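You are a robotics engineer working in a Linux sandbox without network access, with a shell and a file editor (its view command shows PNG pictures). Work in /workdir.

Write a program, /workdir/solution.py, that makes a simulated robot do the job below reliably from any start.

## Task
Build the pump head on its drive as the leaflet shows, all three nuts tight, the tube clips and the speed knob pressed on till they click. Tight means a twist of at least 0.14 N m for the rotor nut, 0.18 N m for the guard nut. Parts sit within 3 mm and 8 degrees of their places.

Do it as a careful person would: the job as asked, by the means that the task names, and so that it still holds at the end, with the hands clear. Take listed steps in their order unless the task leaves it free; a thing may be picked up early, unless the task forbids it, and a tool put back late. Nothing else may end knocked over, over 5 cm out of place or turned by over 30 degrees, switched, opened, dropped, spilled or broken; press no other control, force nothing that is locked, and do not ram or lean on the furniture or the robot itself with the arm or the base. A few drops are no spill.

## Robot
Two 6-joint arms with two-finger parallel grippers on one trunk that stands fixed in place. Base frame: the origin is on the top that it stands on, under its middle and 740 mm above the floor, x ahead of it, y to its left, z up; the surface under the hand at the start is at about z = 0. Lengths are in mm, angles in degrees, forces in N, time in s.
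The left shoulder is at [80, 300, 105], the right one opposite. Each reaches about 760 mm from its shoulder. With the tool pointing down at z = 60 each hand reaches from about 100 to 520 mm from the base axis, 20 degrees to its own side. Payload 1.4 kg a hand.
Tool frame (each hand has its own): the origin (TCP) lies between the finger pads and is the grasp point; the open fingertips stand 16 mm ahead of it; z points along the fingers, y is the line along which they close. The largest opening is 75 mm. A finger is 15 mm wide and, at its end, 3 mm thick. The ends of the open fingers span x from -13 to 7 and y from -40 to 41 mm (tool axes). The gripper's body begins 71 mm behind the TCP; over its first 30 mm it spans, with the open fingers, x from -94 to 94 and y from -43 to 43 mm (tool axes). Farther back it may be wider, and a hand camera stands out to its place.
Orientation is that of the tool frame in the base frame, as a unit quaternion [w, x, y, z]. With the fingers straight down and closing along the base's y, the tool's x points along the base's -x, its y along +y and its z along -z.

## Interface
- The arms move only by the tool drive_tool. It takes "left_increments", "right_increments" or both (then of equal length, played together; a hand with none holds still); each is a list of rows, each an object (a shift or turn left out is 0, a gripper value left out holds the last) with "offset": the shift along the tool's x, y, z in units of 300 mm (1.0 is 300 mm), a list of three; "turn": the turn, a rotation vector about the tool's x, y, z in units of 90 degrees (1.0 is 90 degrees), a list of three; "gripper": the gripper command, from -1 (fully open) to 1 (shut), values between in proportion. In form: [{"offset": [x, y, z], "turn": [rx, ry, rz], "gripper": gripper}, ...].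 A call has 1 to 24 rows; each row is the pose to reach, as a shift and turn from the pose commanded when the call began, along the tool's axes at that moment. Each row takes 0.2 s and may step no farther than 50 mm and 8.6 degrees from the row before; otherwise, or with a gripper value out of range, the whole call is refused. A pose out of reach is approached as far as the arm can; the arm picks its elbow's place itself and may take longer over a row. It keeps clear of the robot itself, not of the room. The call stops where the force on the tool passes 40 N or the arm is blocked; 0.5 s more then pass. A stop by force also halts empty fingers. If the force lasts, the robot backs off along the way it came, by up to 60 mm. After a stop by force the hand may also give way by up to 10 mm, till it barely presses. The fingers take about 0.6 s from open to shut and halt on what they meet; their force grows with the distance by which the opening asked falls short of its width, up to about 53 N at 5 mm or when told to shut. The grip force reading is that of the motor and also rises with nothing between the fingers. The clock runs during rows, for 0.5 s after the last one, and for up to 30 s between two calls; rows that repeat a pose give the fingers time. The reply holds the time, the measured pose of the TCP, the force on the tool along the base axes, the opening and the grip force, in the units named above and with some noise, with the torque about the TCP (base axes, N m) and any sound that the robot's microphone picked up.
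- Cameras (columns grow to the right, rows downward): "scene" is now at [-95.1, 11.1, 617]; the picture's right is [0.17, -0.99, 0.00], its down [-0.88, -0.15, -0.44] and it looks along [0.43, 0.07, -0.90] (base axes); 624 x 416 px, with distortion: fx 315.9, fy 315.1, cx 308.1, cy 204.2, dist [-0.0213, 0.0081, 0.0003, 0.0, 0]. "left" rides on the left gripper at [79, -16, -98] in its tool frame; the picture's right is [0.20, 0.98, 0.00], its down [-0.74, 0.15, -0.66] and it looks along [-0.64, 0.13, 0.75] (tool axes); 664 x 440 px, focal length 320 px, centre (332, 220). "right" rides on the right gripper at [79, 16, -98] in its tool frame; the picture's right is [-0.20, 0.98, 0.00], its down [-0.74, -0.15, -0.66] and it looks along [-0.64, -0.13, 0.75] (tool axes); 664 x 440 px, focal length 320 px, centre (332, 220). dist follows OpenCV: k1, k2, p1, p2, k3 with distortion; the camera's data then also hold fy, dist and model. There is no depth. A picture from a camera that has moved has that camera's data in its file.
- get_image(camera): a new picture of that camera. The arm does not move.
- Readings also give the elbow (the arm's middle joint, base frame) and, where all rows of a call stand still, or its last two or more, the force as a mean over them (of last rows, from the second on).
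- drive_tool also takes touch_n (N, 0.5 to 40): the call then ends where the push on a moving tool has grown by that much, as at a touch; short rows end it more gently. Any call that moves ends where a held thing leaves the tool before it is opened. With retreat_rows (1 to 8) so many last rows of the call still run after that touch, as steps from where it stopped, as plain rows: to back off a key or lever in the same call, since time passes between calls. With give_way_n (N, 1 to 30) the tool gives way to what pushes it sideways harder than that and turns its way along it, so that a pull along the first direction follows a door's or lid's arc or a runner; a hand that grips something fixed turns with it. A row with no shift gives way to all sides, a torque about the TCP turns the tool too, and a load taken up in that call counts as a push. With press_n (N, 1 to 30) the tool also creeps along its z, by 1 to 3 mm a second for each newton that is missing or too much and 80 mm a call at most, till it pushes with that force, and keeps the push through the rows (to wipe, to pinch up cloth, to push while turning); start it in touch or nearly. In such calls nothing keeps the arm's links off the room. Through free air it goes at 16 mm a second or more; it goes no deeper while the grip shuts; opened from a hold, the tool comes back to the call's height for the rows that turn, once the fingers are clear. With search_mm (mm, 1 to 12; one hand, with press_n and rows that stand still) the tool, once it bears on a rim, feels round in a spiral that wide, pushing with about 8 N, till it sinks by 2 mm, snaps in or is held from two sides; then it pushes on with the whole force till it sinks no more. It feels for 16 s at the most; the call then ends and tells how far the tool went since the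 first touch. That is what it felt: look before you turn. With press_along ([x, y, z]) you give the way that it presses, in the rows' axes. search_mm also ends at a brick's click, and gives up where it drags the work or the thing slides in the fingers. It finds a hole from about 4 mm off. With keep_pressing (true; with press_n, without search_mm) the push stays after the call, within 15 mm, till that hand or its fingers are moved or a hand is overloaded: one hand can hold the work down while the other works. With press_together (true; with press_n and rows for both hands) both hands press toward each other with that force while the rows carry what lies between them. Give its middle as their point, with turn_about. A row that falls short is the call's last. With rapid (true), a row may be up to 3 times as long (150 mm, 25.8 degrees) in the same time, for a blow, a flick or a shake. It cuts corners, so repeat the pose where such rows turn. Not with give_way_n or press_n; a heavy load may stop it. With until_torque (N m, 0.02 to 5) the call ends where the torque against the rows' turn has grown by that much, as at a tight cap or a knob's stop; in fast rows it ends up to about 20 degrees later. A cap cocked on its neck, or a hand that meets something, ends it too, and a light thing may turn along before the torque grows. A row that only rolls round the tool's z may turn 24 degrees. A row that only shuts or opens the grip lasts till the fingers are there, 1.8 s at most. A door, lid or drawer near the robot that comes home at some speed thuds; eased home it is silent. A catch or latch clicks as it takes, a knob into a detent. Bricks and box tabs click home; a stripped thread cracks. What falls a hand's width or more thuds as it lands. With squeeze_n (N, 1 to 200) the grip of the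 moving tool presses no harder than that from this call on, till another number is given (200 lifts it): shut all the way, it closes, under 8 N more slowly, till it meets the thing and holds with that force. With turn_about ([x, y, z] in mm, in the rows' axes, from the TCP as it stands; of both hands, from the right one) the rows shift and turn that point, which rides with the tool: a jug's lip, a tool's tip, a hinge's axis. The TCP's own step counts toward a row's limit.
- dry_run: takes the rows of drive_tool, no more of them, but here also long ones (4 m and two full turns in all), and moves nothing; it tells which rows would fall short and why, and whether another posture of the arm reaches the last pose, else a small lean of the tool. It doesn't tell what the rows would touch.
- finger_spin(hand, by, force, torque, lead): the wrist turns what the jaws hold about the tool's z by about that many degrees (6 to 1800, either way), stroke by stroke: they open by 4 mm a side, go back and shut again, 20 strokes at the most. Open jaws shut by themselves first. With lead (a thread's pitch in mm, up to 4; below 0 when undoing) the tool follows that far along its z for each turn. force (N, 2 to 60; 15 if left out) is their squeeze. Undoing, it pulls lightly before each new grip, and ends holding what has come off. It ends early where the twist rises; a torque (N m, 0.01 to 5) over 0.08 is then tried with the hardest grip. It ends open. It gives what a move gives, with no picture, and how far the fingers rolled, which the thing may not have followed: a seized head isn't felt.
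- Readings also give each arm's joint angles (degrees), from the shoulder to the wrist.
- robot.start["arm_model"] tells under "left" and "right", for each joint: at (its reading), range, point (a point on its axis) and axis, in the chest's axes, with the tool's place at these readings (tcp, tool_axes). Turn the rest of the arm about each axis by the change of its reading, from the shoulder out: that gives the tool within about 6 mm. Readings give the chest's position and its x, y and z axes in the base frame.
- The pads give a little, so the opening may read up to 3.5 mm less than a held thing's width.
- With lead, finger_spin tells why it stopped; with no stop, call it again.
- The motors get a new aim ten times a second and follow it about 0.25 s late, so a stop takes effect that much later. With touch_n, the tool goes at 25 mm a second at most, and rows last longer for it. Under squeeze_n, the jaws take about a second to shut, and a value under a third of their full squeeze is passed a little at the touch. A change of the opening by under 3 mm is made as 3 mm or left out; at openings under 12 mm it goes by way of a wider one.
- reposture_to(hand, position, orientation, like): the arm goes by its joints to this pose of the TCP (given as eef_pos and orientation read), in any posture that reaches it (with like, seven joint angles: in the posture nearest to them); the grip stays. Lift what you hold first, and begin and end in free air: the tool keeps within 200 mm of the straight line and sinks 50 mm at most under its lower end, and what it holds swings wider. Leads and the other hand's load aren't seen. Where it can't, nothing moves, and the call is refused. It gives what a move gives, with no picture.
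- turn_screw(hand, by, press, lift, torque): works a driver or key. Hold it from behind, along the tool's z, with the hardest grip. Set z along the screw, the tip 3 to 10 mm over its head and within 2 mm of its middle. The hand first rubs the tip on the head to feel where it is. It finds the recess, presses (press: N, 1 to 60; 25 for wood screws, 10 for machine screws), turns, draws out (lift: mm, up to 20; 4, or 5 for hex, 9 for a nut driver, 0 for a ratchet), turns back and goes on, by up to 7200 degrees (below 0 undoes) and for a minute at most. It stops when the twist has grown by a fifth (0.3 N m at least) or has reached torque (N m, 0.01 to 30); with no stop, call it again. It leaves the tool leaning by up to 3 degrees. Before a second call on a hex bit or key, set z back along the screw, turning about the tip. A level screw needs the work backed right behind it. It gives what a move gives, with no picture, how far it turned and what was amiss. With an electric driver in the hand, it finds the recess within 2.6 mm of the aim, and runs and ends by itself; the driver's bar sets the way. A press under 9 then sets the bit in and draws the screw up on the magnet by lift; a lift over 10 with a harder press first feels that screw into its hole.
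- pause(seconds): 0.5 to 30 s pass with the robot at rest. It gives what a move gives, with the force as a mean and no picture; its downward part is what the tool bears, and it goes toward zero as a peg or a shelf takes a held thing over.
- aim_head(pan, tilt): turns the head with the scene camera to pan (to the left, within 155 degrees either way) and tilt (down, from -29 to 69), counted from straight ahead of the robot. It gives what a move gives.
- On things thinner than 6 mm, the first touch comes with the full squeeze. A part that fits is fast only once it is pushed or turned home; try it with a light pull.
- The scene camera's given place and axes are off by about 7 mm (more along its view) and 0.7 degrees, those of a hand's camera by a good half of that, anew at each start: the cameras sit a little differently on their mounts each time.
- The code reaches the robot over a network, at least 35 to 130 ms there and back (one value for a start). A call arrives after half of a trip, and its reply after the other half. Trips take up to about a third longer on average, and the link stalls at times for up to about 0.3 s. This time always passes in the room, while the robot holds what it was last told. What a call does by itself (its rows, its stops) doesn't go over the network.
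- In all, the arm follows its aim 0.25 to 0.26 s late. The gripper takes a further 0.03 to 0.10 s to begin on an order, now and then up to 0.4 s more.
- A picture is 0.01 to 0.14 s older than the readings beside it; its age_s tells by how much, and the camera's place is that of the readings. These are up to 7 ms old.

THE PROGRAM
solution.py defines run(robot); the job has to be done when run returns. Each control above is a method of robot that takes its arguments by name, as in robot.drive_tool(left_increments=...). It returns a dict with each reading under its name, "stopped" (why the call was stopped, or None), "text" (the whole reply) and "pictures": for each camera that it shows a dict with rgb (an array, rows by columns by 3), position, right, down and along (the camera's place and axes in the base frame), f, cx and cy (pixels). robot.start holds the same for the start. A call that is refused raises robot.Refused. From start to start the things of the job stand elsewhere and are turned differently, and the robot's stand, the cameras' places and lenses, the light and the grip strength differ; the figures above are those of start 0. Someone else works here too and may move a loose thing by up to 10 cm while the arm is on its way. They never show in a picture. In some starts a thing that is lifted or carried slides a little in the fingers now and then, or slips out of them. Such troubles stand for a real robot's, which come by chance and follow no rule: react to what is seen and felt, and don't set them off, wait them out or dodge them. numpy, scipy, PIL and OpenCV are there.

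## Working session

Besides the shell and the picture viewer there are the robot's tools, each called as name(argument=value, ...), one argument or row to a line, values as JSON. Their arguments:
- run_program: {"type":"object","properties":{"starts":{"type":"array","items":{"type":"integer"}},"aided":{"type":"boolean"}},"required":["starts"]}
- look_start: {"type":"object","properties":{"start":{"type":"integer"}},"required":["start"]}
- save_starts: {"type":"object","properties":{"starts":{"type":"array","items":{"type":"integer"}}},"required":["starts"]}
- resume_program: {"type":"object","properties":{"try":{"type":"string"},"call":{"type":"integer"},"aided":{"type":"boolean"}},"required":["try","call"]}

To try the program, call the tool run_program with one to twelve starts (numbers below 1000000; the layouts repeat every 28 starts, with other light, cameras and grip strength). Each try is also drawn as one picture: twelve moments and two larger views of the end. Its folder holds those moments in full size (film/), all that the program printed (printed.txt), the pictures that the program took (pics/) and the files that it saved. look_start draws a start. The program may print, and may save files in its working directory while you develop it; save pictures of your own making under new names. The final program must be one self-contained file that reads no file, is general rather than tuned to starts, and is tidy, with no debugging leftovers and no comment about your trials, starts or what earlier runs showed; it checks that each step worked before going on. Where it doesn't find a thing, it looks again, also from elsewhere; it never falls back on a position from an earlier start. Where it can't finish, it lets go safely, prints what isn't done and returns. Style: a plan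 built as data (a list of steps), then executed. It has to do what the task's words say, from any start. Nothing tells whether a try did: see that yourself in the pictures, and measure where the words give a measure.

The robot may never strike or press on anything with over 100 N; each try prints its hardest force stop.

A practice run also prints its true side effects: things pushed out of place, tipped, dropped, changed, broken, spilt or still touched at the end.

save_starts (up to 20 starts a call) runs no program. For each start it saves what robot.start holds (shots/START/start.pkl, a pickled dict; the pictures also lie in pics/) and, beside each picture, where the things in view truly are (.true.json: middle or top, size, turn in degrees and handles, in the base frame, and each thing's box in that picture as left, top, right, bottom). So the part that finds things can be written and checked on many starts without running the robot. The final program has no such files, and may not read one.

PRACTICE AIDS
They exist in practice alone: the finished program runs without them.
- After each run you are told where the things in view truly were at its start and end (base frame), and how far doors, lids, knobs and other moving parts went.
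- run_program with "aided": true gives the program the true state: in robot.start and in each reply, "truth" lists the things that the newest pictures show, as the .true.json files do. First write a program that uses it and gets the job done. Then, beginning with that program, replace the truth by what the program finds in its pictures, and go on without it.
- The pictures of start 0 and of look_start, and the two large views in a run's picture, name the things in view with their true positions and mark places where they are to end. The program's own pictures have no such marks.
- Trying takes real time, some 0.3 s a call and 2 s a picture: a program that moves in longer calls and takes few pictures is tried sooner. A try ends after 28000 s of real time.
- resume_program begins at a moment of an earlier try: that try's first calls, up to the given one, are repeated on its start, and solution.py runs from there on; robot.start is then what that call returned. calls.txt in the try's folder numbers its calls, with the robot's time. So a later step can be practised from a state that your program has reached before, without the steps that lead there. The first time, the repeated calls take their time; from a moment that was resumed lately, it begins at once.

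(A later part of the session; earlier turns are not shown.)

View /workdir/dev/sheet0.png

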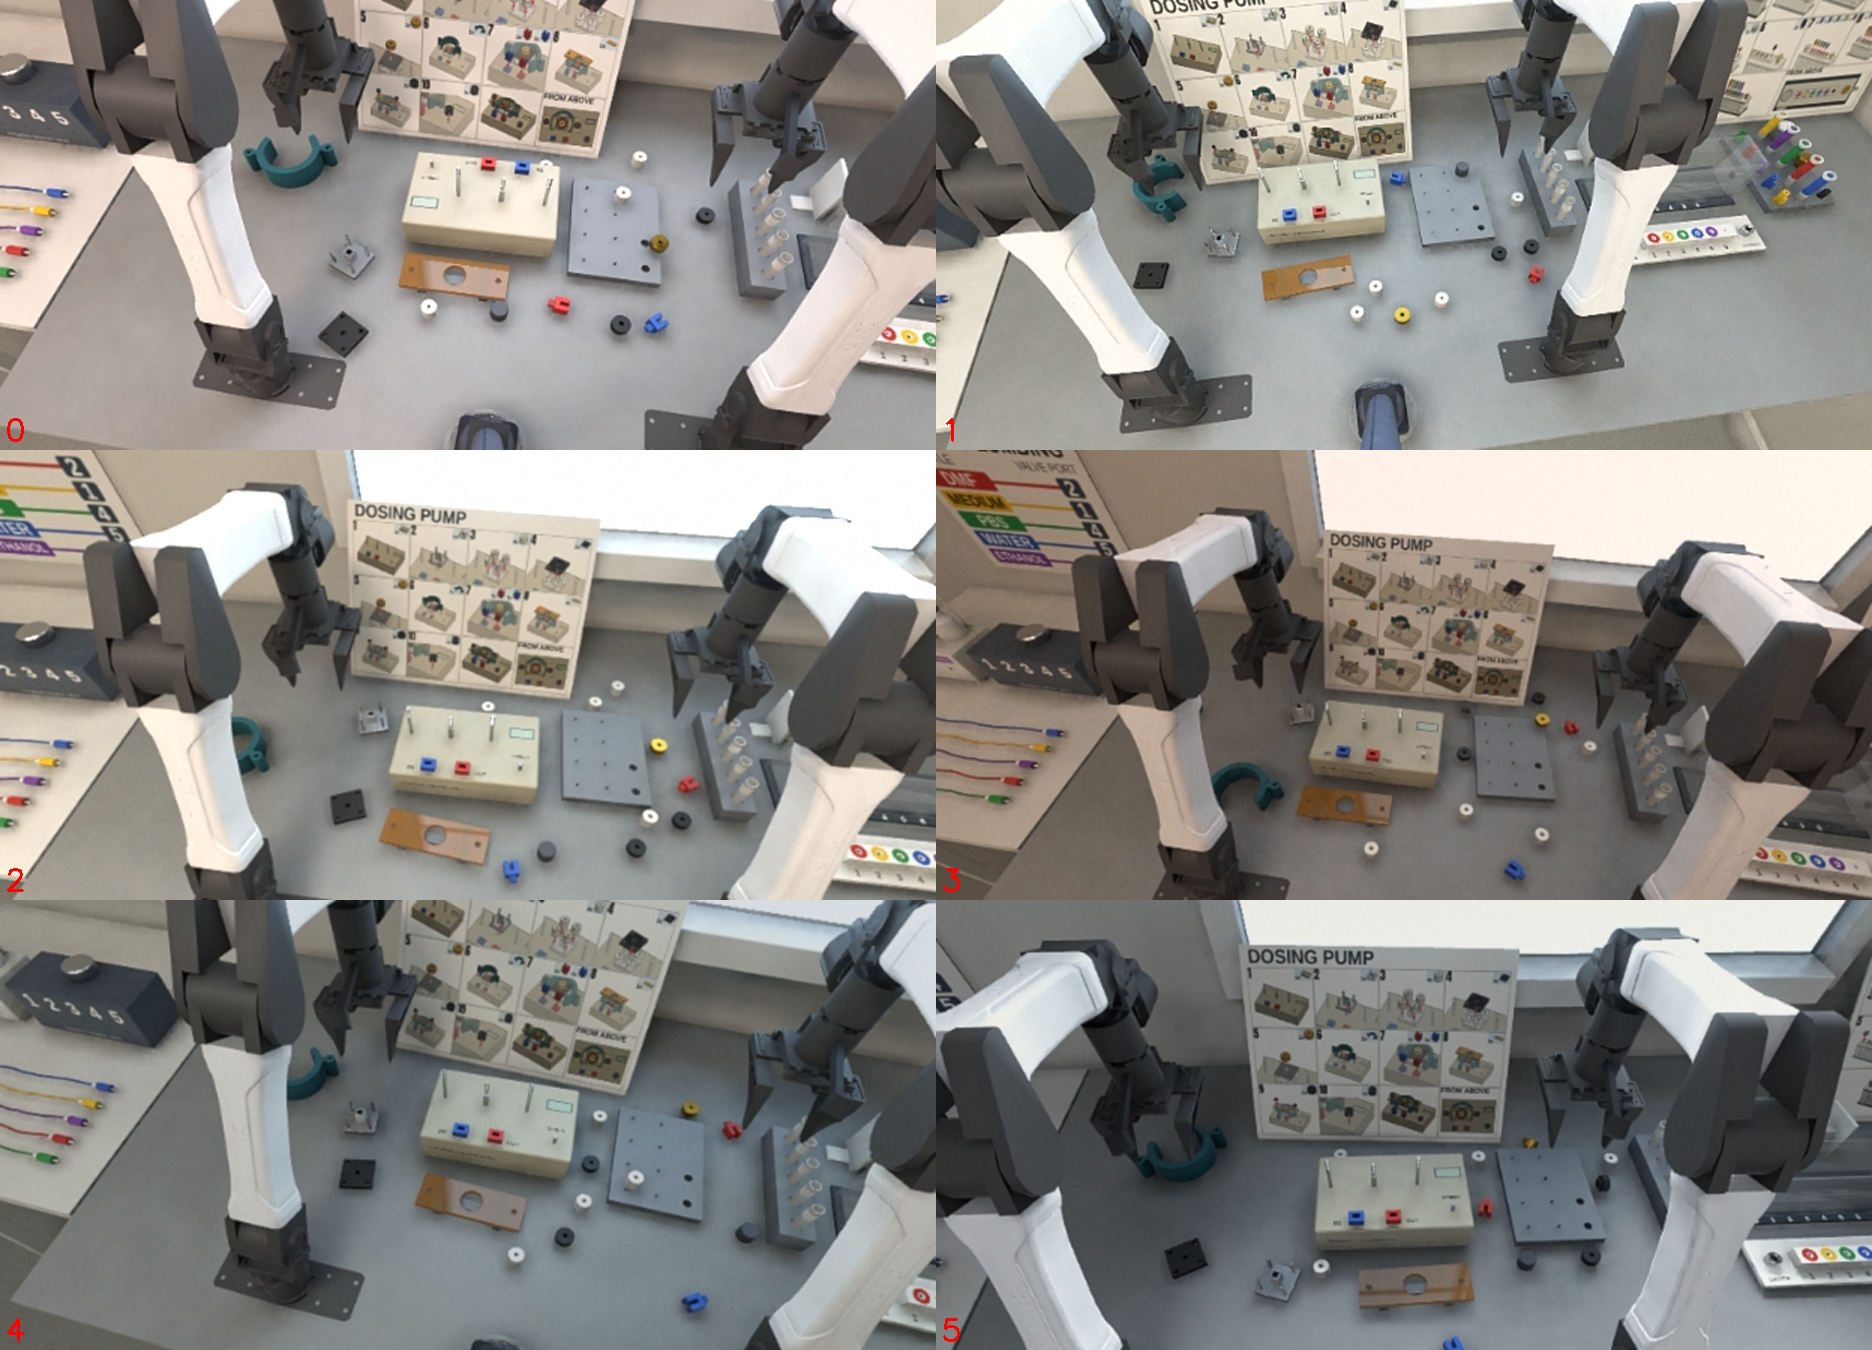

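View /workdir/dev/sheet6.png

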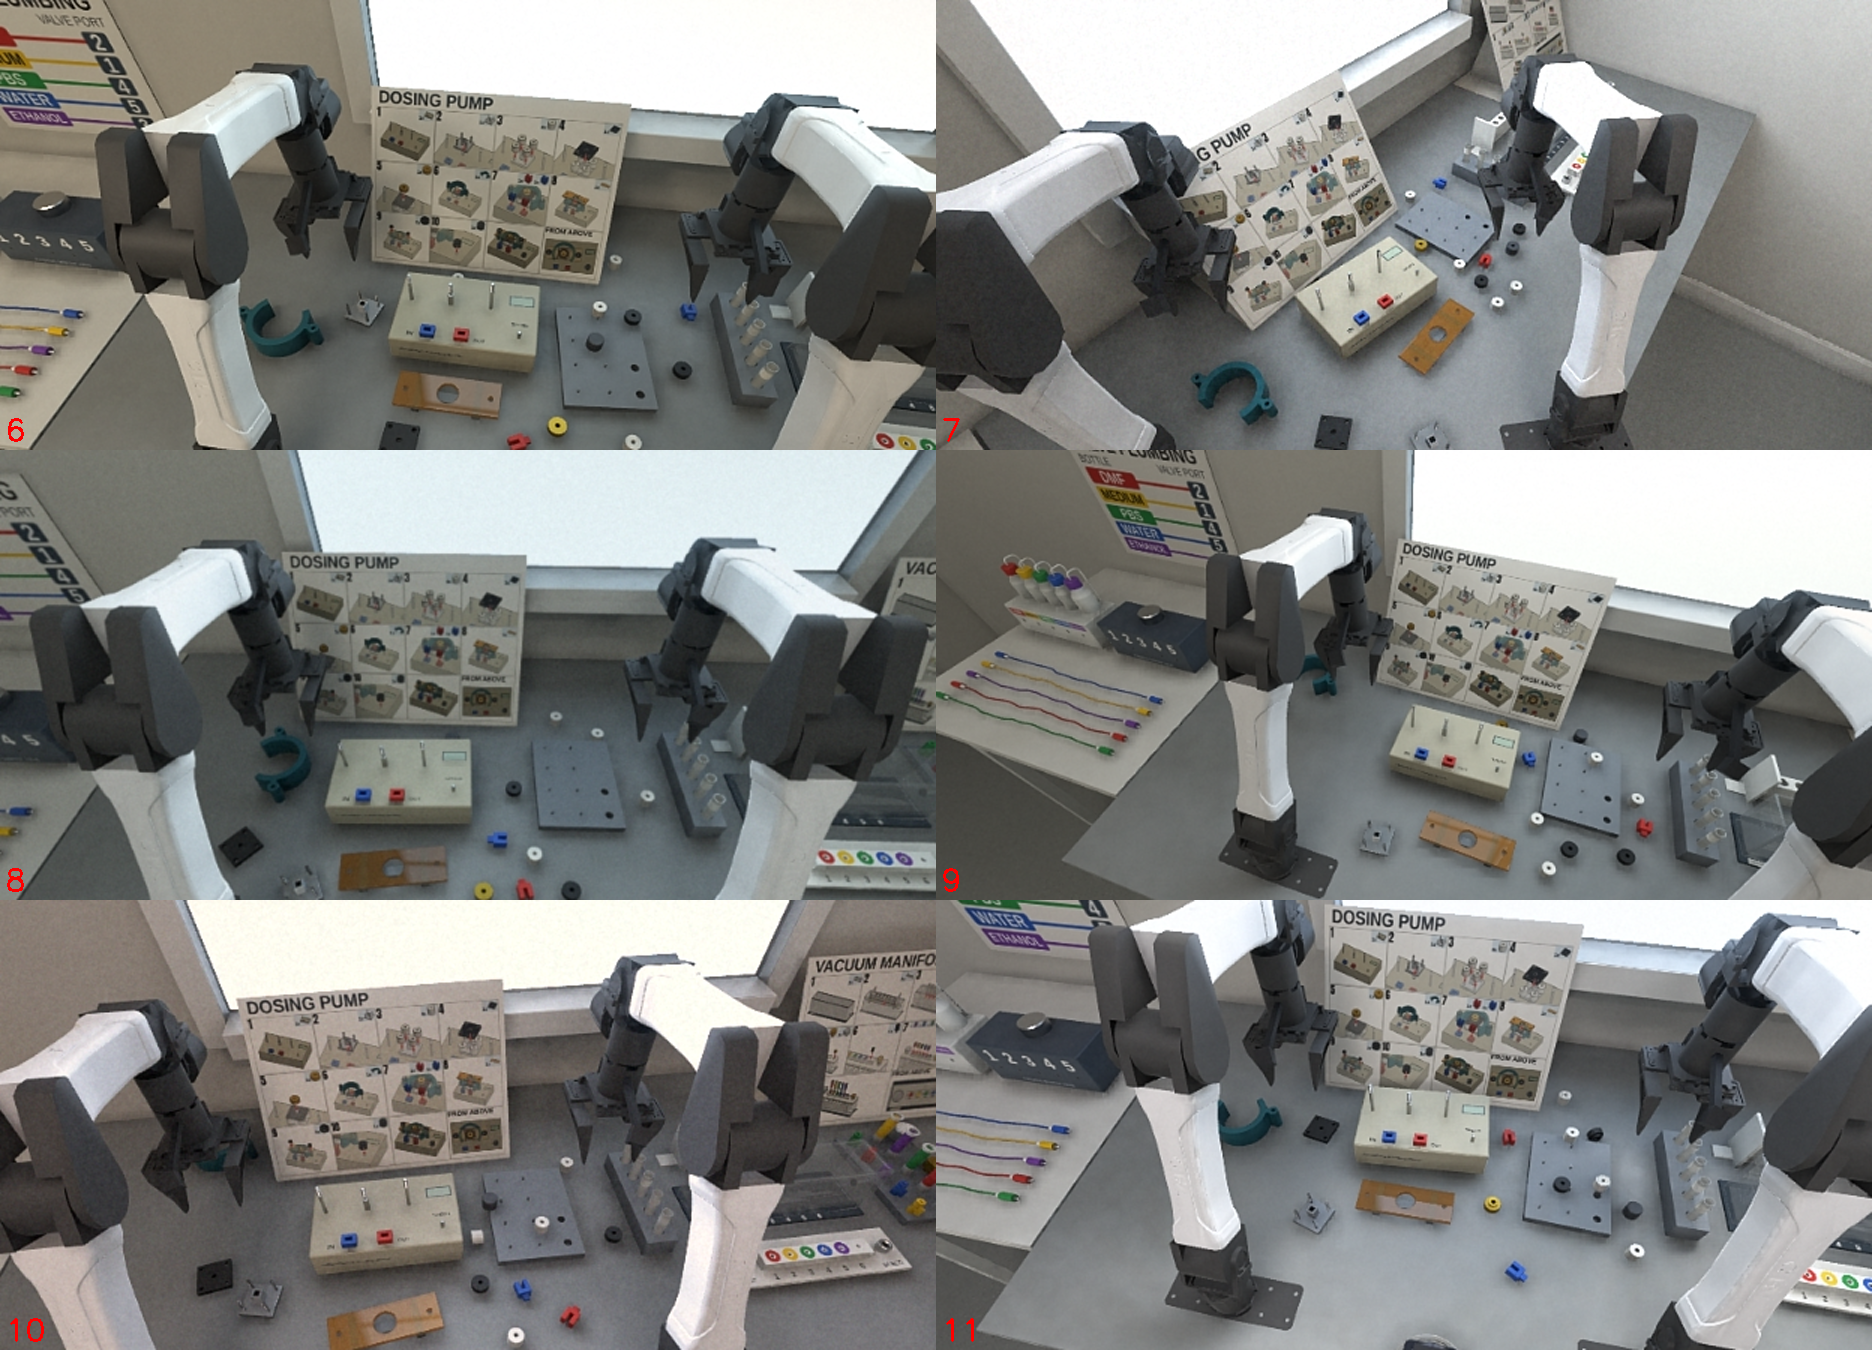

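View /workdir/dev/sheet12.png

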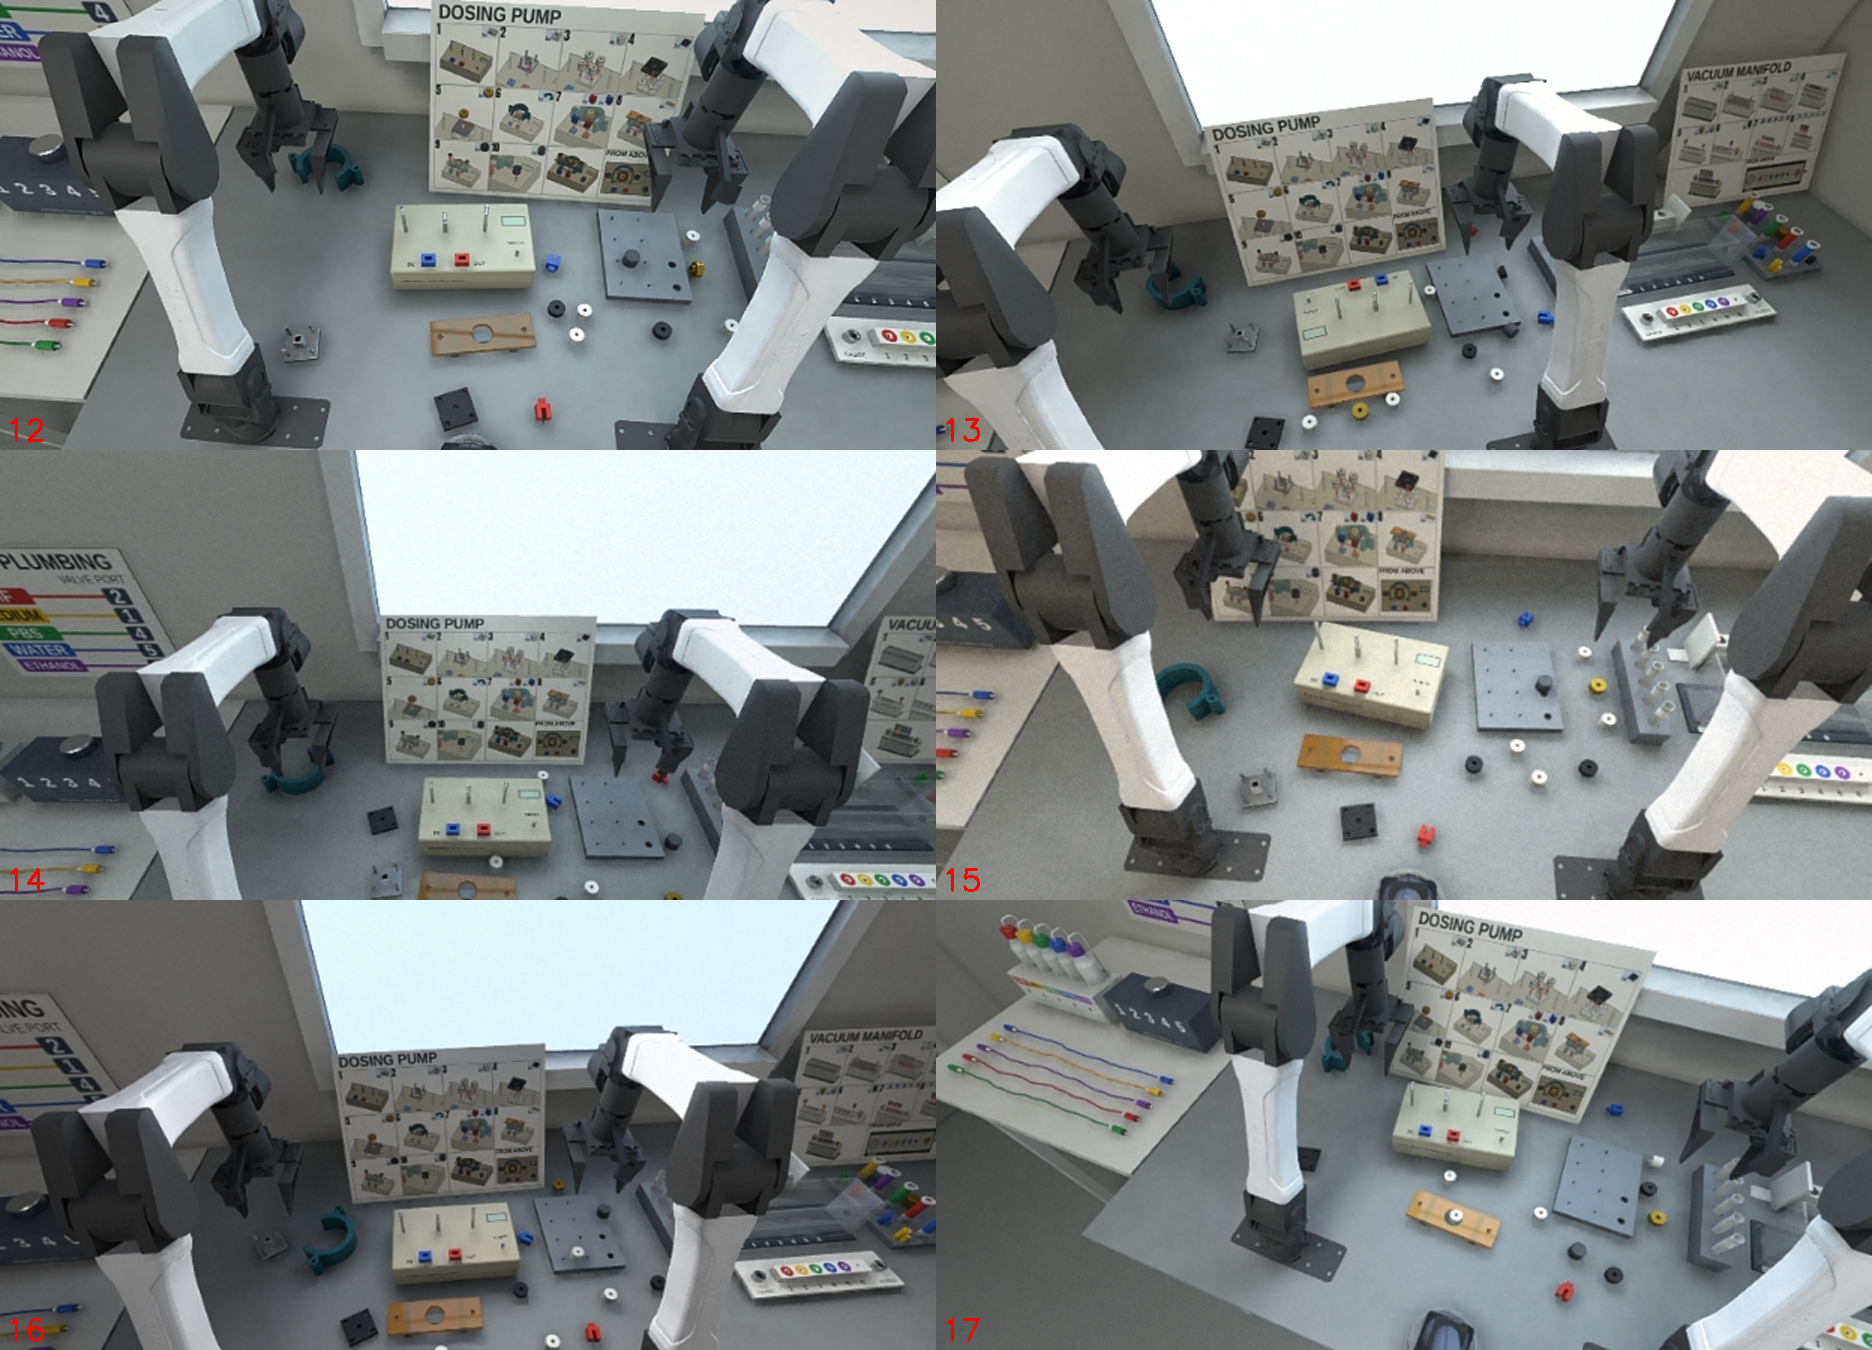

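```bash
cd /workdir; cat > dev/kin0.py <<'E'
import pickle, numpy as np
from scipy.spatial.transform import Rotation as Ro
np.set_printoptions(precision=2,suppress=True,linewidth=150)
for s in (0,1,7):
  d=pickle.load(open(f'shots/{s}/start.pkl','rb'))
  print(d['chest position'],d['chest axes'],d['head pan, tilt'],d['pictures']['scene']['position'])
  for h in ('left','right'):
    m=d['arm_model'][h]
    P=np.array(m['point']);A=np.array(m['axis']);q=np.array(m['at']);tcp=np.array(m['tcp']);R=np.array(m['tool_axes']).T
    target=np.array([0,0,0,90,90,90,0.])
    for i in range(7):
        if i==2: continue
        r=Ro.from_rotvec(A[i]/np.linalg.norm(A[i])*np.radians(target[i]-q[i])).as_matrix()
        P[i+1:]=(P[i+1:]-P[i])@r.T+P[i];A[i+1:]=A[i+1:]@r.T;tcp=r@(tcp-P[i])+P[i];R=r@R
    print(h,np.hstack([P,A]),tcp,R,sep='\n')
    if s: break
E
python3 dev/kin0.py | head -70
cat > solution.py <<'E'
import numpy as np, os, sys, time
def run(robot):
    print(os.getcwd(), os.listdir('.'), sys.argv, os.cpu_count(), os.path.exists('/workdir/dev'))
    print([k for k in dir(robot) if not k.startswith('_')])
    t=time.time()
    r=robot.drive_tool(left_increments=[{"offset":[0,0,-0.05]}]*3)
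    print(time.time()-t, r['text'], list(r), list(r['pictures']))
    t=time.time()
    r=robot.get_image(camera='left')
    print(time.time()-t, r['text'], list(r), list(r['pictures']))
    t=time.time()
    r=robot.dry_run(left_increments=[{"offset":[0,0,-0.5]},{"offset":[0,-1,0]}])
    print(time.time()-t, r)
    t=time.time()
    r=robot.pause(seconds=1)
    print(time.time()-t, r['text'], r.get('truth'))
    t=time.time()
    r=robot.aim_head(pan=0,tilt=45)
    print(time.time()-t, r['text'], list(r['pictures']))
E
```

```text
[0.3, 0.0, 105.1] [[1.0, 0.0, 0.0], [0.0, 1.0, 0.0], [0.0, 0.0, 1.0]] [9.7, 63.8] [-95.1  11.1 617. ]
left
[[ 60.   300.   -40.9    0.     0.    -1.  ]
 [ 80.   299.94  -0.    -0.     1.     0.  ]
 [ 80.   299.94  -0.     0.     0.     0.  ]
 [ 80.   299.99 264.03  -0.     1.     0.  ]
 [324.99 300.   324.03  -0.     1.     0.  ]
 [364.51 300.06 250.02   1.     0.     0.  ]
 [325.03 300.01 214.81  -0.    -0.     1.  ]]
[280.99 300.02  83.78]
[[-1.  0.  0.]
 [-0.  1.  0.]
 [-0.  0. -1.]]
right
[[  60.   -300.    -40.9     0.      0.      1.  ]
 [  80.   -299.93   -0.     -0.      1.      0.  ]
 [  80.   -299.93   -0.      0.      0.      0.  ]
 [  79.94 -300.    264.06   -0.      1.     -0.  ]
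 [ 324.99 -299.97  324.03   -0.      1.      0.  ]
 [ 364.44 -300.02  249.99   -1.     -0.      0.  ]
 [ 325.   -300.02  214.69   -0.     -0.     -1.  ]]
[ 281.   -300.     83.72]
[[-1. -0. -0.]
 [-0.  1. -0.]
 [ 0. -0. -1.]]
[-0.2, 0.0, 105.1] [[1.0, 0.0, 0.0], [0.0, 1.0, 0.0], [0.0, 0.0, 1.0]] [-7.8, 65.0] [-96.4  -8.8 615.5]
left
[[ 60.   300.   -40.9    0.     0.    -1.  ]
 [ 80.   299.93   0.     0.     1.     0.  ]
 [ 80.   299.93   0.     0.     0.     0.  ]
 [ 80.   299.93 263.98   0.     1.     0.  ]
 [324.96 300.01 324.01   0.     1.     0.  ]
 [364.5  299.96 250.05   1.    -0.    -0.  ]
 [324.99 299.96 214.7    0.    -0.     1.  ]]
[281.01 300.    83.67]
[[-1.  0. -0.]
 [ 0.  1.  0.]
 [ 0.  0. -1.]]
[0.1, -0.0, 105.0] [[1.0, 0.0, 0.0], [0.0, 1.0, 0.0], [0.0, 0.0, 1.0]] [-7.7, 54.8] [-83.7 -10.3 628.1]
left
[[ 60.   300.   -40.9    0.     0.    -1.  ]
 [ 79.98 299.99   0.    -0.     1.     0.  ]
 [ 79.98 299.99   0.     0.     0.     0.  ]
 [ 80.04 299.95 264.03  -0.     1.     0.  ]
 [325.03 299.95 323.98  -0.     1.     0.  ]
 [364.51 299.97 250.06   1.     0.    -0.  ]
 [325.03 300.04 214.68   0.    -0.     1.  ]]
[281.05 300.07  83.74]
[[-1. -0. -0.]
 [-0.  1.  0.]
 [ 0.  0. -1.]]
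```

run_program(
  starts=[0],
  aided=true,
)

```text
start 0: the program ran to its end; ended at 4 s after 5 calls; force stops 0; side effects: none; picture: runs/004_start0/film.png
truly, at the start (base frame, mm): pump drive middle [370.0, 55.0, 57.0], turned 92.0 degrees; pump rotor middle [252.0, 237.0, 17.0], turned 157.0 degrees; rotor plate middle [132.0, 216.0, 4.0], turned -118.0 degrees; tube track middle [414.0, 383.0, 19.0], turned 104.0 degrees; rotor guard middle [244.0, 78.0, 14.0], turned -89.0 degrees; roller middle [476.0, -36.0, 9.0], turned -14.0 degrees; roller middle [187.0, 105.0, 9.0], turned -10.0 degrees; roller middle [522.0, -191.0, 9.0], turned 89.0 degrees; roller middle [426.0, -160.0, 23.0], turned -41.0 degrees; rotor nut middle [343.0, -215.0, 22.0], turned 165.0 degrees; guard nut middle [206.0, -164.0, 8.0], turned 5.0 degrees; guard nut middle [420.0, -295.0, 8.0], turned -171.0 degrees; blue tube clip middle [216.0, -213.0, 8.0], turned 39.0 degrees; red tube clip middle [224.0, -76.0, 8.0], turned -7.0 degrees; speed knob middle [200.0, 6.0, 10.0], turned 170.0 degrees; collection tube middle [385.0, -365.0, 42.0], turned -90.0 degrees
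truly, at the end (base frame, mm): pump drive middle [370.0, 55.0, 57.0], turned 92.0 degrees; pump rotor middle [252.0, 237.0, 17.0], turned 157.0 degrees; rotor plate middle [132.0, 216.0, 4.0], turned -118.0 degrees; tube track middle [414.0, 383.0, 19.0], turned 104.0 degrees; rotor guard middle [244.0, 78.0, 14.0], turned -89.0 degrees; roller middle [476.0, -36.0, 9.0], turned -14.0 degrees; roller middle [187.0, 105.0, 9.0], turned -10.0 degrees; roller middle [522.0, -191.0, 9.0], turned 89.0 degrees; roller middle [426.0, -160.0, 23.0], turned -41.0 degrees; rotor nut middle [343.0, -215.0, 22.0], turned 165.0 degrees; guard nut middle [206.0, -164.0, 8.0], turned 5.0 degrees; guard nut middle [420.0, -295.0, 8.0], turned -171.0 degrees; blue tube clip middle [216.0, -213.0, 8.0], turned 39.0 degrees; red tube clip middle [224.0, -76.0, 8.0], turned -7.0 degrees; speed knob middle [200.0, 6.0, 10.0], turned 170.0 degrees; collection tube middle [385.0, -365.0, 42.0], turned -90.0 degrees
.0]}, {'name': 'tube track', 'centre': [414.0, 383.0, 19.0], 'size': [146.0, 83.0, 37.0], 'yaw': 104.0, 'tilt': 0, 'foot_top_z': [0.0, 37.0]}, {'name': 'rotor guard', 'centre': [244.0, 78.0, 14.0], 'size': [156.0, 56.0, 8.0], 'yaw': -89.0, 'tilt': 0, 'foot_top_z': [10.0, 18.0]}, {'name': 'roller', 'centre': [476.0, -36.0, 9.0], 'size': [22.0, 22.0, 18.0], 'yaw': -14.0, 'tilt': 0, 'foot_top_z': [0.0, 18.0]}, {'name': 'roller', 'centre': [187.0, 105.0, 9.0], 'size': [22.0, 22.0, 18.0], 'yaw': -10.0, 'tilt': 0, 'foot_top_z': [0.0, 18.0]}, {'name': 'roller', 'centre': [522.0, -191.0, 9.0], 'size': [22.0, 22.0, 18.0], 'yaw': 89.0, 'tilt': 0, 'foot_top_z': [0.0, 18.0]}, {'name': 'roller', 'centre': [426.0, -160.0, 23.0], 'size': [22.0, 22.0, 18.0], 'yaw': -41.0, 'tilt': 0, 'foot_top_z':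 [14.0, 32.0]}, {'name': 'rotor nut', 'centre': [343.0, -215.0, 22.0], 'size': [27.0, 27.0, 16.0], 'yaw': 165.0, 'tilt': 0, 'foot_top_z': [14.0, 30.0]}, {'name': 'guard nut', 'centre': [206.0, -164.0, 8.0], 'size': [27.0, 27.0, 16.0], 'yaw': 5.0, 'tilt': 0, 'foot_top_z': [0.0, 16.0]}, {'name': 'guard nut', 'centre': [420.0, -295.0, 8.0], 'size': [27.0, 27.0, 16.0], 'yaw': -171.0, 'tilt': 0, 'foot_top_z': [0.0, 16.0]}, {'name': 'blue tube clip', 'centre': [216.0, -213.0, 8.0], 'size': [20.0, 16.0, 30.0], 'yaw': 39.0, 'tilt': 90, 'foot_top_z': [0.0, 16.0]}, {'name': 'red tube clip', 'centre': [224.0, -76.0, 8.0], 'size': [20.0, 16.0, 30.0], 'yaw': -7.0, 'tilt': 90, 'foot_top_z': [0.0, 16.0]}, {'name': 'speed knob', 'centre': [200.0, 6.0, 10.0], 'size': [26.0, 26.0, 20.0], 'yaw': 170.0, 'tilt': 0, 'foot_top_z': [0.0, 20.0]}, {'name': 'collection tube', 'centre': [385.0, -365.0, 42.0], 'size': [16.0, 16.0, 75.0], 'yaw': -90.0, 'tilt': 0, 'foot_top_z': [4.0, 79.0]}]
1.221407413482666 time: 4.1
left_eef_pos: [395.4, 296.6, 135.3]
left_orientation: [-0.009, -0.001, 1.0, -0.002]
left_force: [-1.3, 0.4, 0.4]
left_wrist_torque: [-0.01, 0.0, 0.04]
left_opening: 75.0
left_finger_force: 0.0
left_joint angles: [0.4, 25.4, 0.0, 71.3, 84.4, 89.8, 0.5]
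left_elbow: [192.8, 298.9, 343.9]
right_eef_pos: [396.3, -296.5, 122.1]
right_orientation: [-0.014, 0.0, 1.0, 0.003]
right_force: [0.8, 0.1, -0.3]
right_wrist_torque: [0.02, 0.0, 0.0]
right_opening: 75.0
right_finger_force: 0.0
right_joint angles: [0.4, 25.9, 0.0, 73.7, 82.0, 89.7, 0.4]
right_elbow: [194.9, -299.0, 343.0]
chest position: [0.3, 0.0, 105.1]
chest axes: [[1.0, 0.0, 0.0], [0.0, 1.0, 0.0], [0.0, 0.0, 1.0]]
head pan, tilt: [0.0, 45.0] []
```

```bash
cd /workdir; ls -R runs/004_start0 | head -40; cut -c1-420 runs/004_start0/printed.txt | grep -v -E "^(left|right)_(force|wrist|open|finger|elbow|joint)|chest" | head -60; cat runs/004_start0/calls.txt | cut -c1-200
```

```text
runs/004_start0:
calls.txt
film
film.png
pics
printed.txt
solution.py

runs/004_start0/film:
00_0s.png
01_0s.png
02_0s.png
03_0s.png
04_0s.png
05_0s.png
06_4s.png
07_4s.png
08_4s.png
09_4s.png
10_4s.png
11_4s.png

runs/004_start0/pics:
000_left.json
000_left.png
000_right.json
000_right.png
000_scene.json
000_scene.png
002_left.json
002_left.png
['Refused', 'start']
0.9760849475860596 time: 1.2
left_eef_pos: [395.3, 296.5, 135.3]
left_orientation: [-0.01, 0.0, 1.0, -0.002]
left_mean force: [-1.84, 0.04, -0.49]
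right_eef_pos: [396.3, -296.5, 122.1]
right_orientation: [-0.014, 0.0, 1.0, 0.003]
right_mean force: [-0.13, 0.03, -0.15]
left joints allow a turn about the tool's z of: [120.0, -120.0]
head pan, tilt: [9.7, 63.8] ['stopped', 'text', 'time', 'left_eef_pos', 'left_orientation', 'left_force', 'left_mean force', 'left_wrist_torque', 'left_opening', 'left_finger_force', 'left_joint angles', 'left_elbow', 'right_eef_pos', 'right_orientation', 'right_force', 'right_mean force', 'right_wrist_torque', 'right_opening', 'right_finger_force', 'right_joint angles', 'right_elbow', "left joints allow a turn about
1.0570790767669678 taken ['stopped', 'text', 'taken', 'truth', 'pictures'] ['left']
0.3141460418701172 {'stopped': None, 'text': 'left hand would fall short: row 1, 2 (row 1: joint 4 at its end (1 is at the shoulder); short by 137.0 mm and 0.0 degrees; no clear posture reaches the last pose from here; it does with the tool turned by [-15.0, 0.0, 0.0] degrees about the base axes)', 'left hand would fall short': 'row 1, 2 (row 1: joint 4 at its end (1 is at the shoulder); short by 137.0 mm and 0.0 deg
1.703136682510376 time: 2.8
left_eef_pos: [395.3, 296.5, 135.3]
left_orientation: [-0.009, -0.001, 1.0, -0.002]
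left_mean force: [-0.53, 0.02, -0.32]
right_eef_pos: [396.3, -296.5, 122.1]
right_orientation: [-0.014, 0.0, 1.0, 0.003]
right_mean force: [0.09, 0.17, -0.05]
head pan, tilt: [9.7, 63.8] [{'name': 'pump drive', 'centre': [370.0, 55.0, 57.0], 'size': [225.0, 140.0, 113.0], 'yaw': 92.0, 'tilt': 0, 'foot_top_z': [0.0, 113.0]}, {'name': 'pump rotor', 'centre': [252.0, 237.0, 17.0], 'size': [50.0, 50.0, 34.0], 'yaw': 157.0, 'tilt': 0, 'foot_top_z': [0.0, 34.0]}, {'name': 'rotor plate', 'centre': [132.0, 216.0, 4.0], 'size': [50.0, 50.0, 8.0], 'yaw': -118.0, 'tilt': 0, 'foot_top
1.221407413482666 time: 4.1
left_eef_pos: [395.4, 296.6, 135.3]
left_orientation: [-0.009, -0.001, 1.0, -0.002]
right_eef_pos: [396.3, -296.5, 122.1]
right_orientation: [-0.014, 0.0, 1.0, 0.003]
head pan, tilt: [0.0, 45.0] []
1 1.2 s drive_tool
2 1.2 s get_image
3 1.3 s dry_run
4 2.8 s pause
5 4.1 s aim_head
```

```bash
cd /workdir; cat > dev/xlib.py <<'E'
"""exploration helpers"""
import numpy as np, time, pickle, os
from scipy.spatial.transform import Rotation as Ro
np.set_printoptions(precision=2,suppress=True,linewidth=170)
R0=np.diag([-1.,1,-1])
def rx(a): a=np.radians(a);c,s=np.cos(a),np.sin(a);return np.array([[1,0,0],[0,c,-s],[0,s,c]])
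def ry(a): a=np.radians(a);c,s=np.cos(a),np.sin(a);return np.array([[c,0,s],[0,1,0],[-s,0,c]])
def rz(a): a=np.radians(a);c,s=np.cos(a),np.sin(a);return np.array([[c,-s,0],[s,c,0],[0,0,1]])
def T(R,p): M=np.eye(4);M[:3,:3]=R;M[:3,3]=p;return M
inv=np.linalg.inv
def rv(R): return np.degrees(Ro.from_matrix(R).as_rotvec())
def rm(v): return Ro.from_rotvec(np.radians(v)).as_matrix()
SIDE={'left':1,'right':-1}
def canon(h,q):
    s=SIDE[h]; return np.array([-s*q[0],q[1],q[3]-90,q[4]-90,s*(q[5]-90),s*q[6]])
def fk(h,a):
    R=rz(a[0]);p=np.array([60,300.*SIDE[h],105])+R@[20,0,0]
    R=R@ry(a[1]);p=p+R@[0,0,264]
    R=R@ry(a[2]);p=p+R@[245,0,60]
    R=R@ry(a[3]);p=p+R@[0,0,-74]
    R=R@rx(a[4])@rz(a[5]);p=p+R@[-44,0,-166.3]
    return T(R@R0,p)
LO=np.array([-148,-88,-88,-178,-88,-118.]);HI=np.array([148,118,85,-2,88,118.])
def ik(h,M):
    R=M[:3,:3];w=M[:3,3]-R@[44,0,166.3]-[60,300.*SIDE[h],105]
    a1=np.degrees(np.arctan2(w[1],w[0]))
    p,a5,a6=Ro.from_matrix(rz(-a1)@R@R0).as_euler('YXZ',degrees=True)
    w=rz(-a1)@w-[20,0,0]+ry(p)@[0,0,74]
    d=np.hypot(w[0],w[2]);L=np.hypot(245,60)
    c=(d*d-264**2-L*L)/(2*264*L)
    if abs(c)>1: return None
    e=np.arccos(c);a2=np.degrees(np.arctan2(w[0],w[2])-np.arctan2(L*np.sin(e),264+L*np.cos(e)))
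    a3=np.degrees(e-np.arctan2(245,60))
    return np.array([a1,a2,a3,p-a2-a3,a5,a6])
def margin(h,M):
    a=ik(h,M)
    return -99 if a is None else min((a-LO).min(),(HI-a).min())
def down(yaw,tilt=0,lean=0):
    """tool pointing down, heading yaw, fingers tilted forward by tilt"""
    return rz(yaw)@ry(-tilt)@rx(lean)@R0
def camT(p): return T(np.array([p['right'],p['down'],p['along']]).T,p['position'])
class Bot:
    def __init__(s,robot):
        s.r=robot;s.last=robot.start;s.cmd={h:s.pose(h) for h in SIDE};s.log=[];s.n=0
        s.cam={}
        for h in SIDE:
            k=SIDE[h]
            al=np.array([-.6428*np.cos(np.radians(11.7)),k*.6428*np.sin(np.radians(11.7)),.766]);r=np.array([k*np.sin(np.radians(11.7)),np.cos(np.radians(11.7)),0])
            s.cam[h]=T(np.array([r,np.cross(al,r),al]).T,[79,-16*k,-98])
    def q(s,h): return canon(h,s.last[h+'_joint angles'])
    def pose(s,h):
        w,x,y,z=s.last[h+'_orientation'];return T(Ro.from_quat([x,y,z,w]).as_matrix(),s.last[h+'_eef_pos'])
    def call(s,name,**k):
        t=time.time();r=getattr(s.r,name)(**k)
        if 'time' in r: s.last=r
        s.log.append((name,k,r,{h:s.cmd[h].copy() for h in SIDE},time.time()-t))
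        if r['stopped']: print('STOP',name,r['stopped'])
        return r
    def rows(s,h,poses,grip=None,**k):
        for i in range(0,len(poses),24):
            C=inv(s.cmd[h]);rows=[]
            for P in poses[i:i+24]:
                D=C@P;row={'offset':[float(x) for x in D[:3,3]/300],'turn':[float(x) for x in rv(D[:3,:3])/90]}
                if grip is not None: row['gripper']=grip
                rows.append(row)
            s.cmd[h]=poses[i:i+24][-1].copy()
            r=s.call('drive_tool',**{h+'_increments':rows},**k)
            if r['stopped']: s.cmd[h]=s.pose(h);break
        return r
    def line(s,h,M,step=45,ang=8,hold=0,**k):
        A=s.cmd[h];v=rv(A[:3,:3].T@M[:3,:3]);d=M[:3,3]-A[:3,3]
        n=int(max(np.linalg.norm(d)/step,np.linalg.norm(v)/ang))+1
        return s.rows(h,[T(A[:3,:3]@rm(v*i/n),A[:3,3]+d*i/n) for i in range(1,n+1)]+[M]*hold,**k)
    def joint(s,h,M,**k):
        a=ik(h,s.cmd[h]);b=ik(h,M)
        if margin(h,M)<0: print('unreachable',h,b);return None
        n=1
        while True:
            P=[fk(h,a+(b-a)*i/n) for i in range(n+1)]
            if all(np.linalg.norm(x[:3,3]-y[:3,3])<47 and np.linalg.norm(rv(x[:3,:3].T@y[:3,:3]))<8.2 for x,y in zip(P,P[1:])): break
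            n+=1
        return s.rows(h,P[1:],**k)
    def err(s,h):
        P=s.pose(h);C=s.cmd[h];return np.r_[P[:3,3]-C[:3,3],rv(P[:3,:3]@C[:3,:3].T)]
    def view(s,h,pt,dist,R):
        C=R@s.cam[h][:3,:3];return T(R,np.array(pt)-C[:,2]*dist-R@s.cam[h][:3,3])
    def pic(s,c):
        r=s.call('get_image',camera=c);return r['pictures'][c]
    def save(s): pickle.dump((s.r.start,s.log),open('log.pkl','wb'))
def thing(truth,name,i=0): return [t for t in truth if t['name']==name][i]
E
cat > solution.py <<'E'
import sys; sys.path.insert(0,'/workdir/dev')
from xlib import *
def run(robot):
    b=Bot(robot); t0=time.time(); print('t0',t0)
    tr=robot.start['truth']
    h='left'
    try:
        b.joint(h,T(down(0,40),[380,300,230]))
        # leaflet views
        for y in (230,130,40):
            for z,x in ((330,570),(220,545),(110,520)):
                R=down(-10,20 if z<300 else 30)
                M=b.view(h,[x+10,y,z],230,R)
                print(M[:3,3],margin(h,M))
                if M[2,3]<150: M[2,3]=150
                if b.joint(h,M): 
                    print(b.err(h)); b.pic(h)
    finally:
        b.save(); print('t1',time.time(),time.time()-t0,b.last['time'])
E
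python3 - <<'E'
import sys; sys.path.insert(0,'/workdir/dev')
from xlib import *
d=pickle.load(open('/workdir/shots/0/start.pkl','rb'))
class R: start=d
b=Bot(R)
for h in SIDE:
    print(b.pose(h),fk(h,b.q(h)),ik(h,b.pose(h)),b.q(h),inv(b.pose(h))@camT(d['pictures'][h]),b.cam[h],sep='\n')
# leaflet corners from scene of start 2
d=pickle.load(open('/workdir/shots/6/start.pkl','rb'));p=d['pictures']['scene'];C=camT(p)
for u,v in ((372/1.5,261/1.5),(600/1.5,284/1.5),(372/1.5,87/1.5),(631/1.5,104/1.5)):
    r=C[:3,:3]@[(u-p['cx'])/p['f'],(v-p['cy'])/p['fy'],1]
    print([C[:3,3]+r*(z-C[2,3])/r[2] for z in (0,250,300)])
E
```

```text
[[ -1.    -0.    -0.02 394.9 ]
 [ -0.     1.    -0.   296.8 ]
 [  0.02  -0.    -1.   119.6 ]
 [  0.     0.     0.     1.  ]]
[[ -1.    -0.    -0.02 395.18]
 [ -0.     1.    -0.   296.7 ]
 [  0.02  -0.    -1.   119.45]
 [  0.     0.     0.     1.  ]]
[ -0.37  25.2  -14.84  -9.1   -0.24   0.48]
[ -0.4  25.1 -14.7  -9.3  -0.2   0.5]
[[  0.2   -0.74  -0.64  78.59]
 [  0.98   0.15   0.13 -17.04]
 [  0.    -0.66   0.75 -97.33]
 [  0.     0.     0.     1.  ]]
[[  0.2   -0.75  -0.63  79.  ]
 [  0.98   0.16   0.13 -16.  ]
 [  0.    -0.64   0.77 -98.  ]
 [  0.     0.     0.     1.  ]]
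[[  -1.      0.     -0.03  396.3 ]
 [  -0.      1.      0.01 -296.7 ]
 [   0.03    0.01   -1.    122.1 ]
 [   0.      0.      0.      1.  ]]
[[  -1.      0.     -0.03  396.18]
 [   0.      1.      0.01 -296.48]
 [   0.03    0.01   -1.    121.81]
 [   0.      0.      0.      1.  ]]
[  0.34  25.94 -16.42  -7.92   0.35  -0.34]
[  0.4  25.9 -16.3  -8.    0.3  -0.4]
[[ -0.2   -0.74  -0.64  78.58]
 [  0.98  -0.15  -0.13  16.4 ]
 [  0.    -0.66   0.75 -98.04]
 [  0.     0.     0.     1.  ]]
[[ -0.2   -0.75  -0.63  79.  ]
 [  0.98  -0.16  -0.13  16.  ]
 [  0.    -0.64   0.77 -98.  ]
 [  0.     0.     0.     1.  ]]
[array([485.51, 267.95,   0.  ]), array([261.46, 166.82, 250.  ]), array([216.65, 146.6 , 300.  ])]
[array([ 492.95, -145.47,    0.  ]), array([265.95, -83.06, 250.  ]), array([220.55, -70.58, 300.  ])]
[array([1107.01,  440.49,    0.  ]), array([637.11, 271.11, 250.  ]), array([543.13, 237.23, 300.  ])]
[array([1124.05, -239.25,    0.  ]), array([ 647.41, -139.74,  250.  ]), array([ 552.08, -119.84,  300.  ])]
```

```bash
cd /workdir; sed -i 's/-\.6428\*/-.656*/; s/k\*\.6428\*/k*.656*/; s/,\.766\]/,.7547]/' dev/xlib.py
cat > solution.py <<'E'
import sys; sys.path.insert(0,'/workdir/dev')
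from xlib import *
def run(robot):
    b=Bot(robot); t0=time.time(); print('t0',t0)
    try:
        for h,ys in (('left',(200,100)),('right',(-80,20))):
            k=SIDE[h]
            b.joint(h,T(down(0,25),[380,300*k,230]))
            for y in ys:
                for z,x in ((290,580),(210,555),(135,530)):
                    R=down(-8*k,22)
                    M=b.view(h,[x,y,z],190,R)
                    print(M[:3,3],margin(h,M))
                    if M[2,3]<150: M[2,3]=150
                    if b.joint(h,M): 
                        print(b.err(h)); b.pic(h)
                b.line(h,T(R,M[:3,3]+[0,0,60]))
            b.joint(h,T(down(0,25),[380,300*k,230]))
    finally:
        b.save(); print('t1',time.time(),time.time()-t0,b.last['time'])
E
```

```text
(no output)
```

run_program(
  starts=[6,1],
)

```text
start 6: the program crashed; ended at 6 s after 7 calls; force stops 0; side effects: none; picture: runs/005_start6/film.png
truly, at the start (base frame, mm): pump drive middle [365.0, 73.0, 57.0], turned -90.0 degrees; pump rotor middle [377.0, 252.0, 17.0], turned 75.0 degrees; rotor plate middle [159.0, 140.0, 4.0], turned -1.0 degrees; tube track middle [309.0, 376.0, 19.0], turned 82.0 degrees; rotor guard middle [236.0, 83.0, 14.0], turned -90.0 degrees; roller middle [423.0, -142.0, 23.0], turned -53.0 degrees; roller middle [465.0, 103.0, 9.0], turned 124.0 degrees; roller middle [198.0, -183.0, 9.0], turned 58.0 degrees; roller middle [552.0, -178.0, 9.0], turned 32.0 degrees; rotor nut middle [209.0, -79.0, 8.0], turned -98.0 degrees; guard nut middle [331.0, -269.0, 8.0], turned -17.0 degrees; guard nut middle [414.0, -196.0, 22.0], turned 163.0 degrees; blue tube clip middle [451.0, -298.0, 8.0], turned 95.0 degrees; red tube clip middle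 [179.0, -28.0, 8.0], turned -154.0 degrees; speed knob middle [356.0, -133.0, 24.0], turned -172.0 degrees; collection tube middle [385.0, -365.0, 42.0], turned -90.0 degrees
truly, at the end (base frame, mm): pump drive middle [365.0, 73.0, 57.0], turned -90.0 degrees; pump rotor middle [377.0, 252.0, 17.0], turned 75.0 degrees; rotor plate middle [159.0, 140.0, 4.0], turned -1.0 degrees; tube track middle [309.0, 376.0, 19.0], turned 82.0 degrees; rotor guard middle [236.0, 83.0, 14.0], turned -90.0 degrees; roller middle [423.0, -142.0, 23.0], turned -53.0 degrees; roller middle [198.0, -183.0, 9.0], turned 58.0 degrees; roller middle [552.0, -178.0, 9.0], turned 32.0 degrees; rotor nut middle [209.0, -79.0, 8.0], turned -98.0 degrees; guard nut middle [331.0, -269.0, 8.0], turned -17.0 degrees; guard nut middle [414.0, -196.0, 22.0], turned 163.0 degrees; blue tube clip middle [451.0, -298.0, 8.0], turned 95.0 degrees; red tube clip middle [179.0, -28.0, 8.0], turned -154.0 degrees; speed knob middle [356.0, -133.0, 24.0], turned -172.0 degrees; collection tube middle [385.0, -365.0, 42.0], turned -90.0 degrees; collection tube middle [423.0, -365.0, 42.0], turned -90.0 degrees
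t0 1798163448.4807396
[522.34 198.74 315.96] -99
unreachable left None
[497.34 198.74 235.96] -99
unreachable left None
[472.34 198.74 160.96] 21.038199241221182
[-3.54  1.86  1.04 -0.11  0.63 -0.21]
[522.34  98.74 315.96] -99
unreachable left None
[497.34  98.74 235.96] -99
unreachable left None
[472.34  98.74 160.96] 14.041993214978284
[-0.44  2.56  4.74 -0.52 -0.29 -0.28]
t1 1798163457.7681394 9.287400484085083 6.5
Traceback (most recent call last):
  File "solution.py", line 18, in run
    b.joint(h,T(down(0,25),[380,300*k,230]))
    ~~~~~~~^^^^^^^^^^^^^^^^^^^^^^^^^^^^^^^^^
  File "/workdir/dev/xlib.py", line 79, in joint
    P=[fk(h,a+(b-a)*i/n) for i in range(n+1)]
               ~^~
TypeError: unsupported operand type(s) for -: 'float' and 'NoneType'

start 1: the program crashed; ended at 6 s after 7 calls; force stops 0; side effects: none; picture: runs/005_start1/film.png
truly, at the start (base frame, mm): pump drive middle [405.0, 67.0, 57.0], turned -90.0 degrees; pump rotor middle [347.0, 257.0, 17.0], turned -100.0 degrees; rotor plate middle [298.0, 383.0, 4.0], turned -97.0 degrees; tube track middle [486.0, 383.0, 19.0], turned 9.0 degrees; rotor guard middle [251.0, 102.0, 14.0], turned -85.0 degrees; roller middle [180.0, -122.0, 9.0], turned 126.0 degrees; roller middle [375.0, -306.0, 9.0], turned 164.0 degrees; roller middle [217.0, -13.0, 9.0], turned -92.0 degrees; roller middle [173.0, 23.0, 9.0], turned 55.0 degrees; rotor nut middle [159.0, -51.0, 8.0], turned -133.0 degrees; guard nut middle [258.0, -242.0, 8.0], turned -130.0 degrees; guard nut middle [265.0, -304.0, 8.0], turned 88.0 degrees; blue tube clip middle [456.0, -84.0, 8.0], turned 156.0 degrees; red tube clip middle [206.0, -296.0, 8.0], turned 54.0 degrees; speed knob middle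 [452.0, -211.0, 24.0], turned 91.0 degrees; collection tube middle [385.0, -365.0, 42.0], turned -90.0 degrees
truly, at the end (base frame, mm): pump drive middle [405.0, 67.0, 57.0], turned -90.0 degrees; pump rotor middle [347.0, 257.0, 17.0], turned -100.0 degrees; tube track middle [486.0, 383.0, 19.0], turned 9.0 degrees; rotor guard middle [251.0, 102.0, 14.0], turned -85.0 degrees; roller middle [180.0, -122.0, 9.0], turned 126.0 degrees; roller middle [375.0, -306.0, 9.0], turned 164.0 degrees; roller middle [217.0, -13.0, 9.0], turned -92.0 degrees; roller middle [173.0, 23.0, 9.0], turned 55.0 degrees; rotor nut middle [159.0, -51.0, 8.0], turned -133.0 degrees; guard nut middle [258.0, -242.0, 8.0], turned -130.0 degrees; guard nut middle [265.0, -304.0, 8.0], turned 88.0 degrees; blue tube clip middle [456.0, -84.0, 8.0], turned 156.0 degrees; red tube clip middle [206.0, -296.0, 8.0], turned 54.0 degrees; speed knob middle [452.0, -211.0, 24.0], turned 91.0 degrees; collection tube middle [385.0, -365.0, 42.0], turned -90.0 degrees; collection tube middle [423.0, -365.0, 42.0], turned -90.0 degrees
t0 1798163448.568393
[522.34 198.74 315.96] -99
unreachable left None
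[497.34 198.74 235.96] -99
unreachable left None
[472.34 198.74 160.96] 21.038199241221182
[-1.74  0.86  0.04 -0.26  0.41 -0.12]
[522.34  98.74 315.96] -99
unreachable left None
[497.34  98.74 235.96] -99
unreachable left None
[472.34  98.74 160.96] 14.041993214978284
[-0.04  0.86  4.24 -0.55 -0.15 -0.05]
t1 1798163457.7289639 9.160571336746216 6.3
Traceback (most recent call last):
  File "solution.py", line 18, in run
    b.joint(h,T(down(0,25),[380,300*k,230]))
    ~~~~~~~^^^^^^^^^^^^^^^^^^^^^^^^^^^^^^^^^
  File "/workdir/dev/xlib.py", line 79, in joint
    P=[fk(h,a+(b-a)*i/n) for i in range(n+1)]
               ~^~
TypeError: unsupported operand type(s) for -: 'float' and 'NoneType'
```

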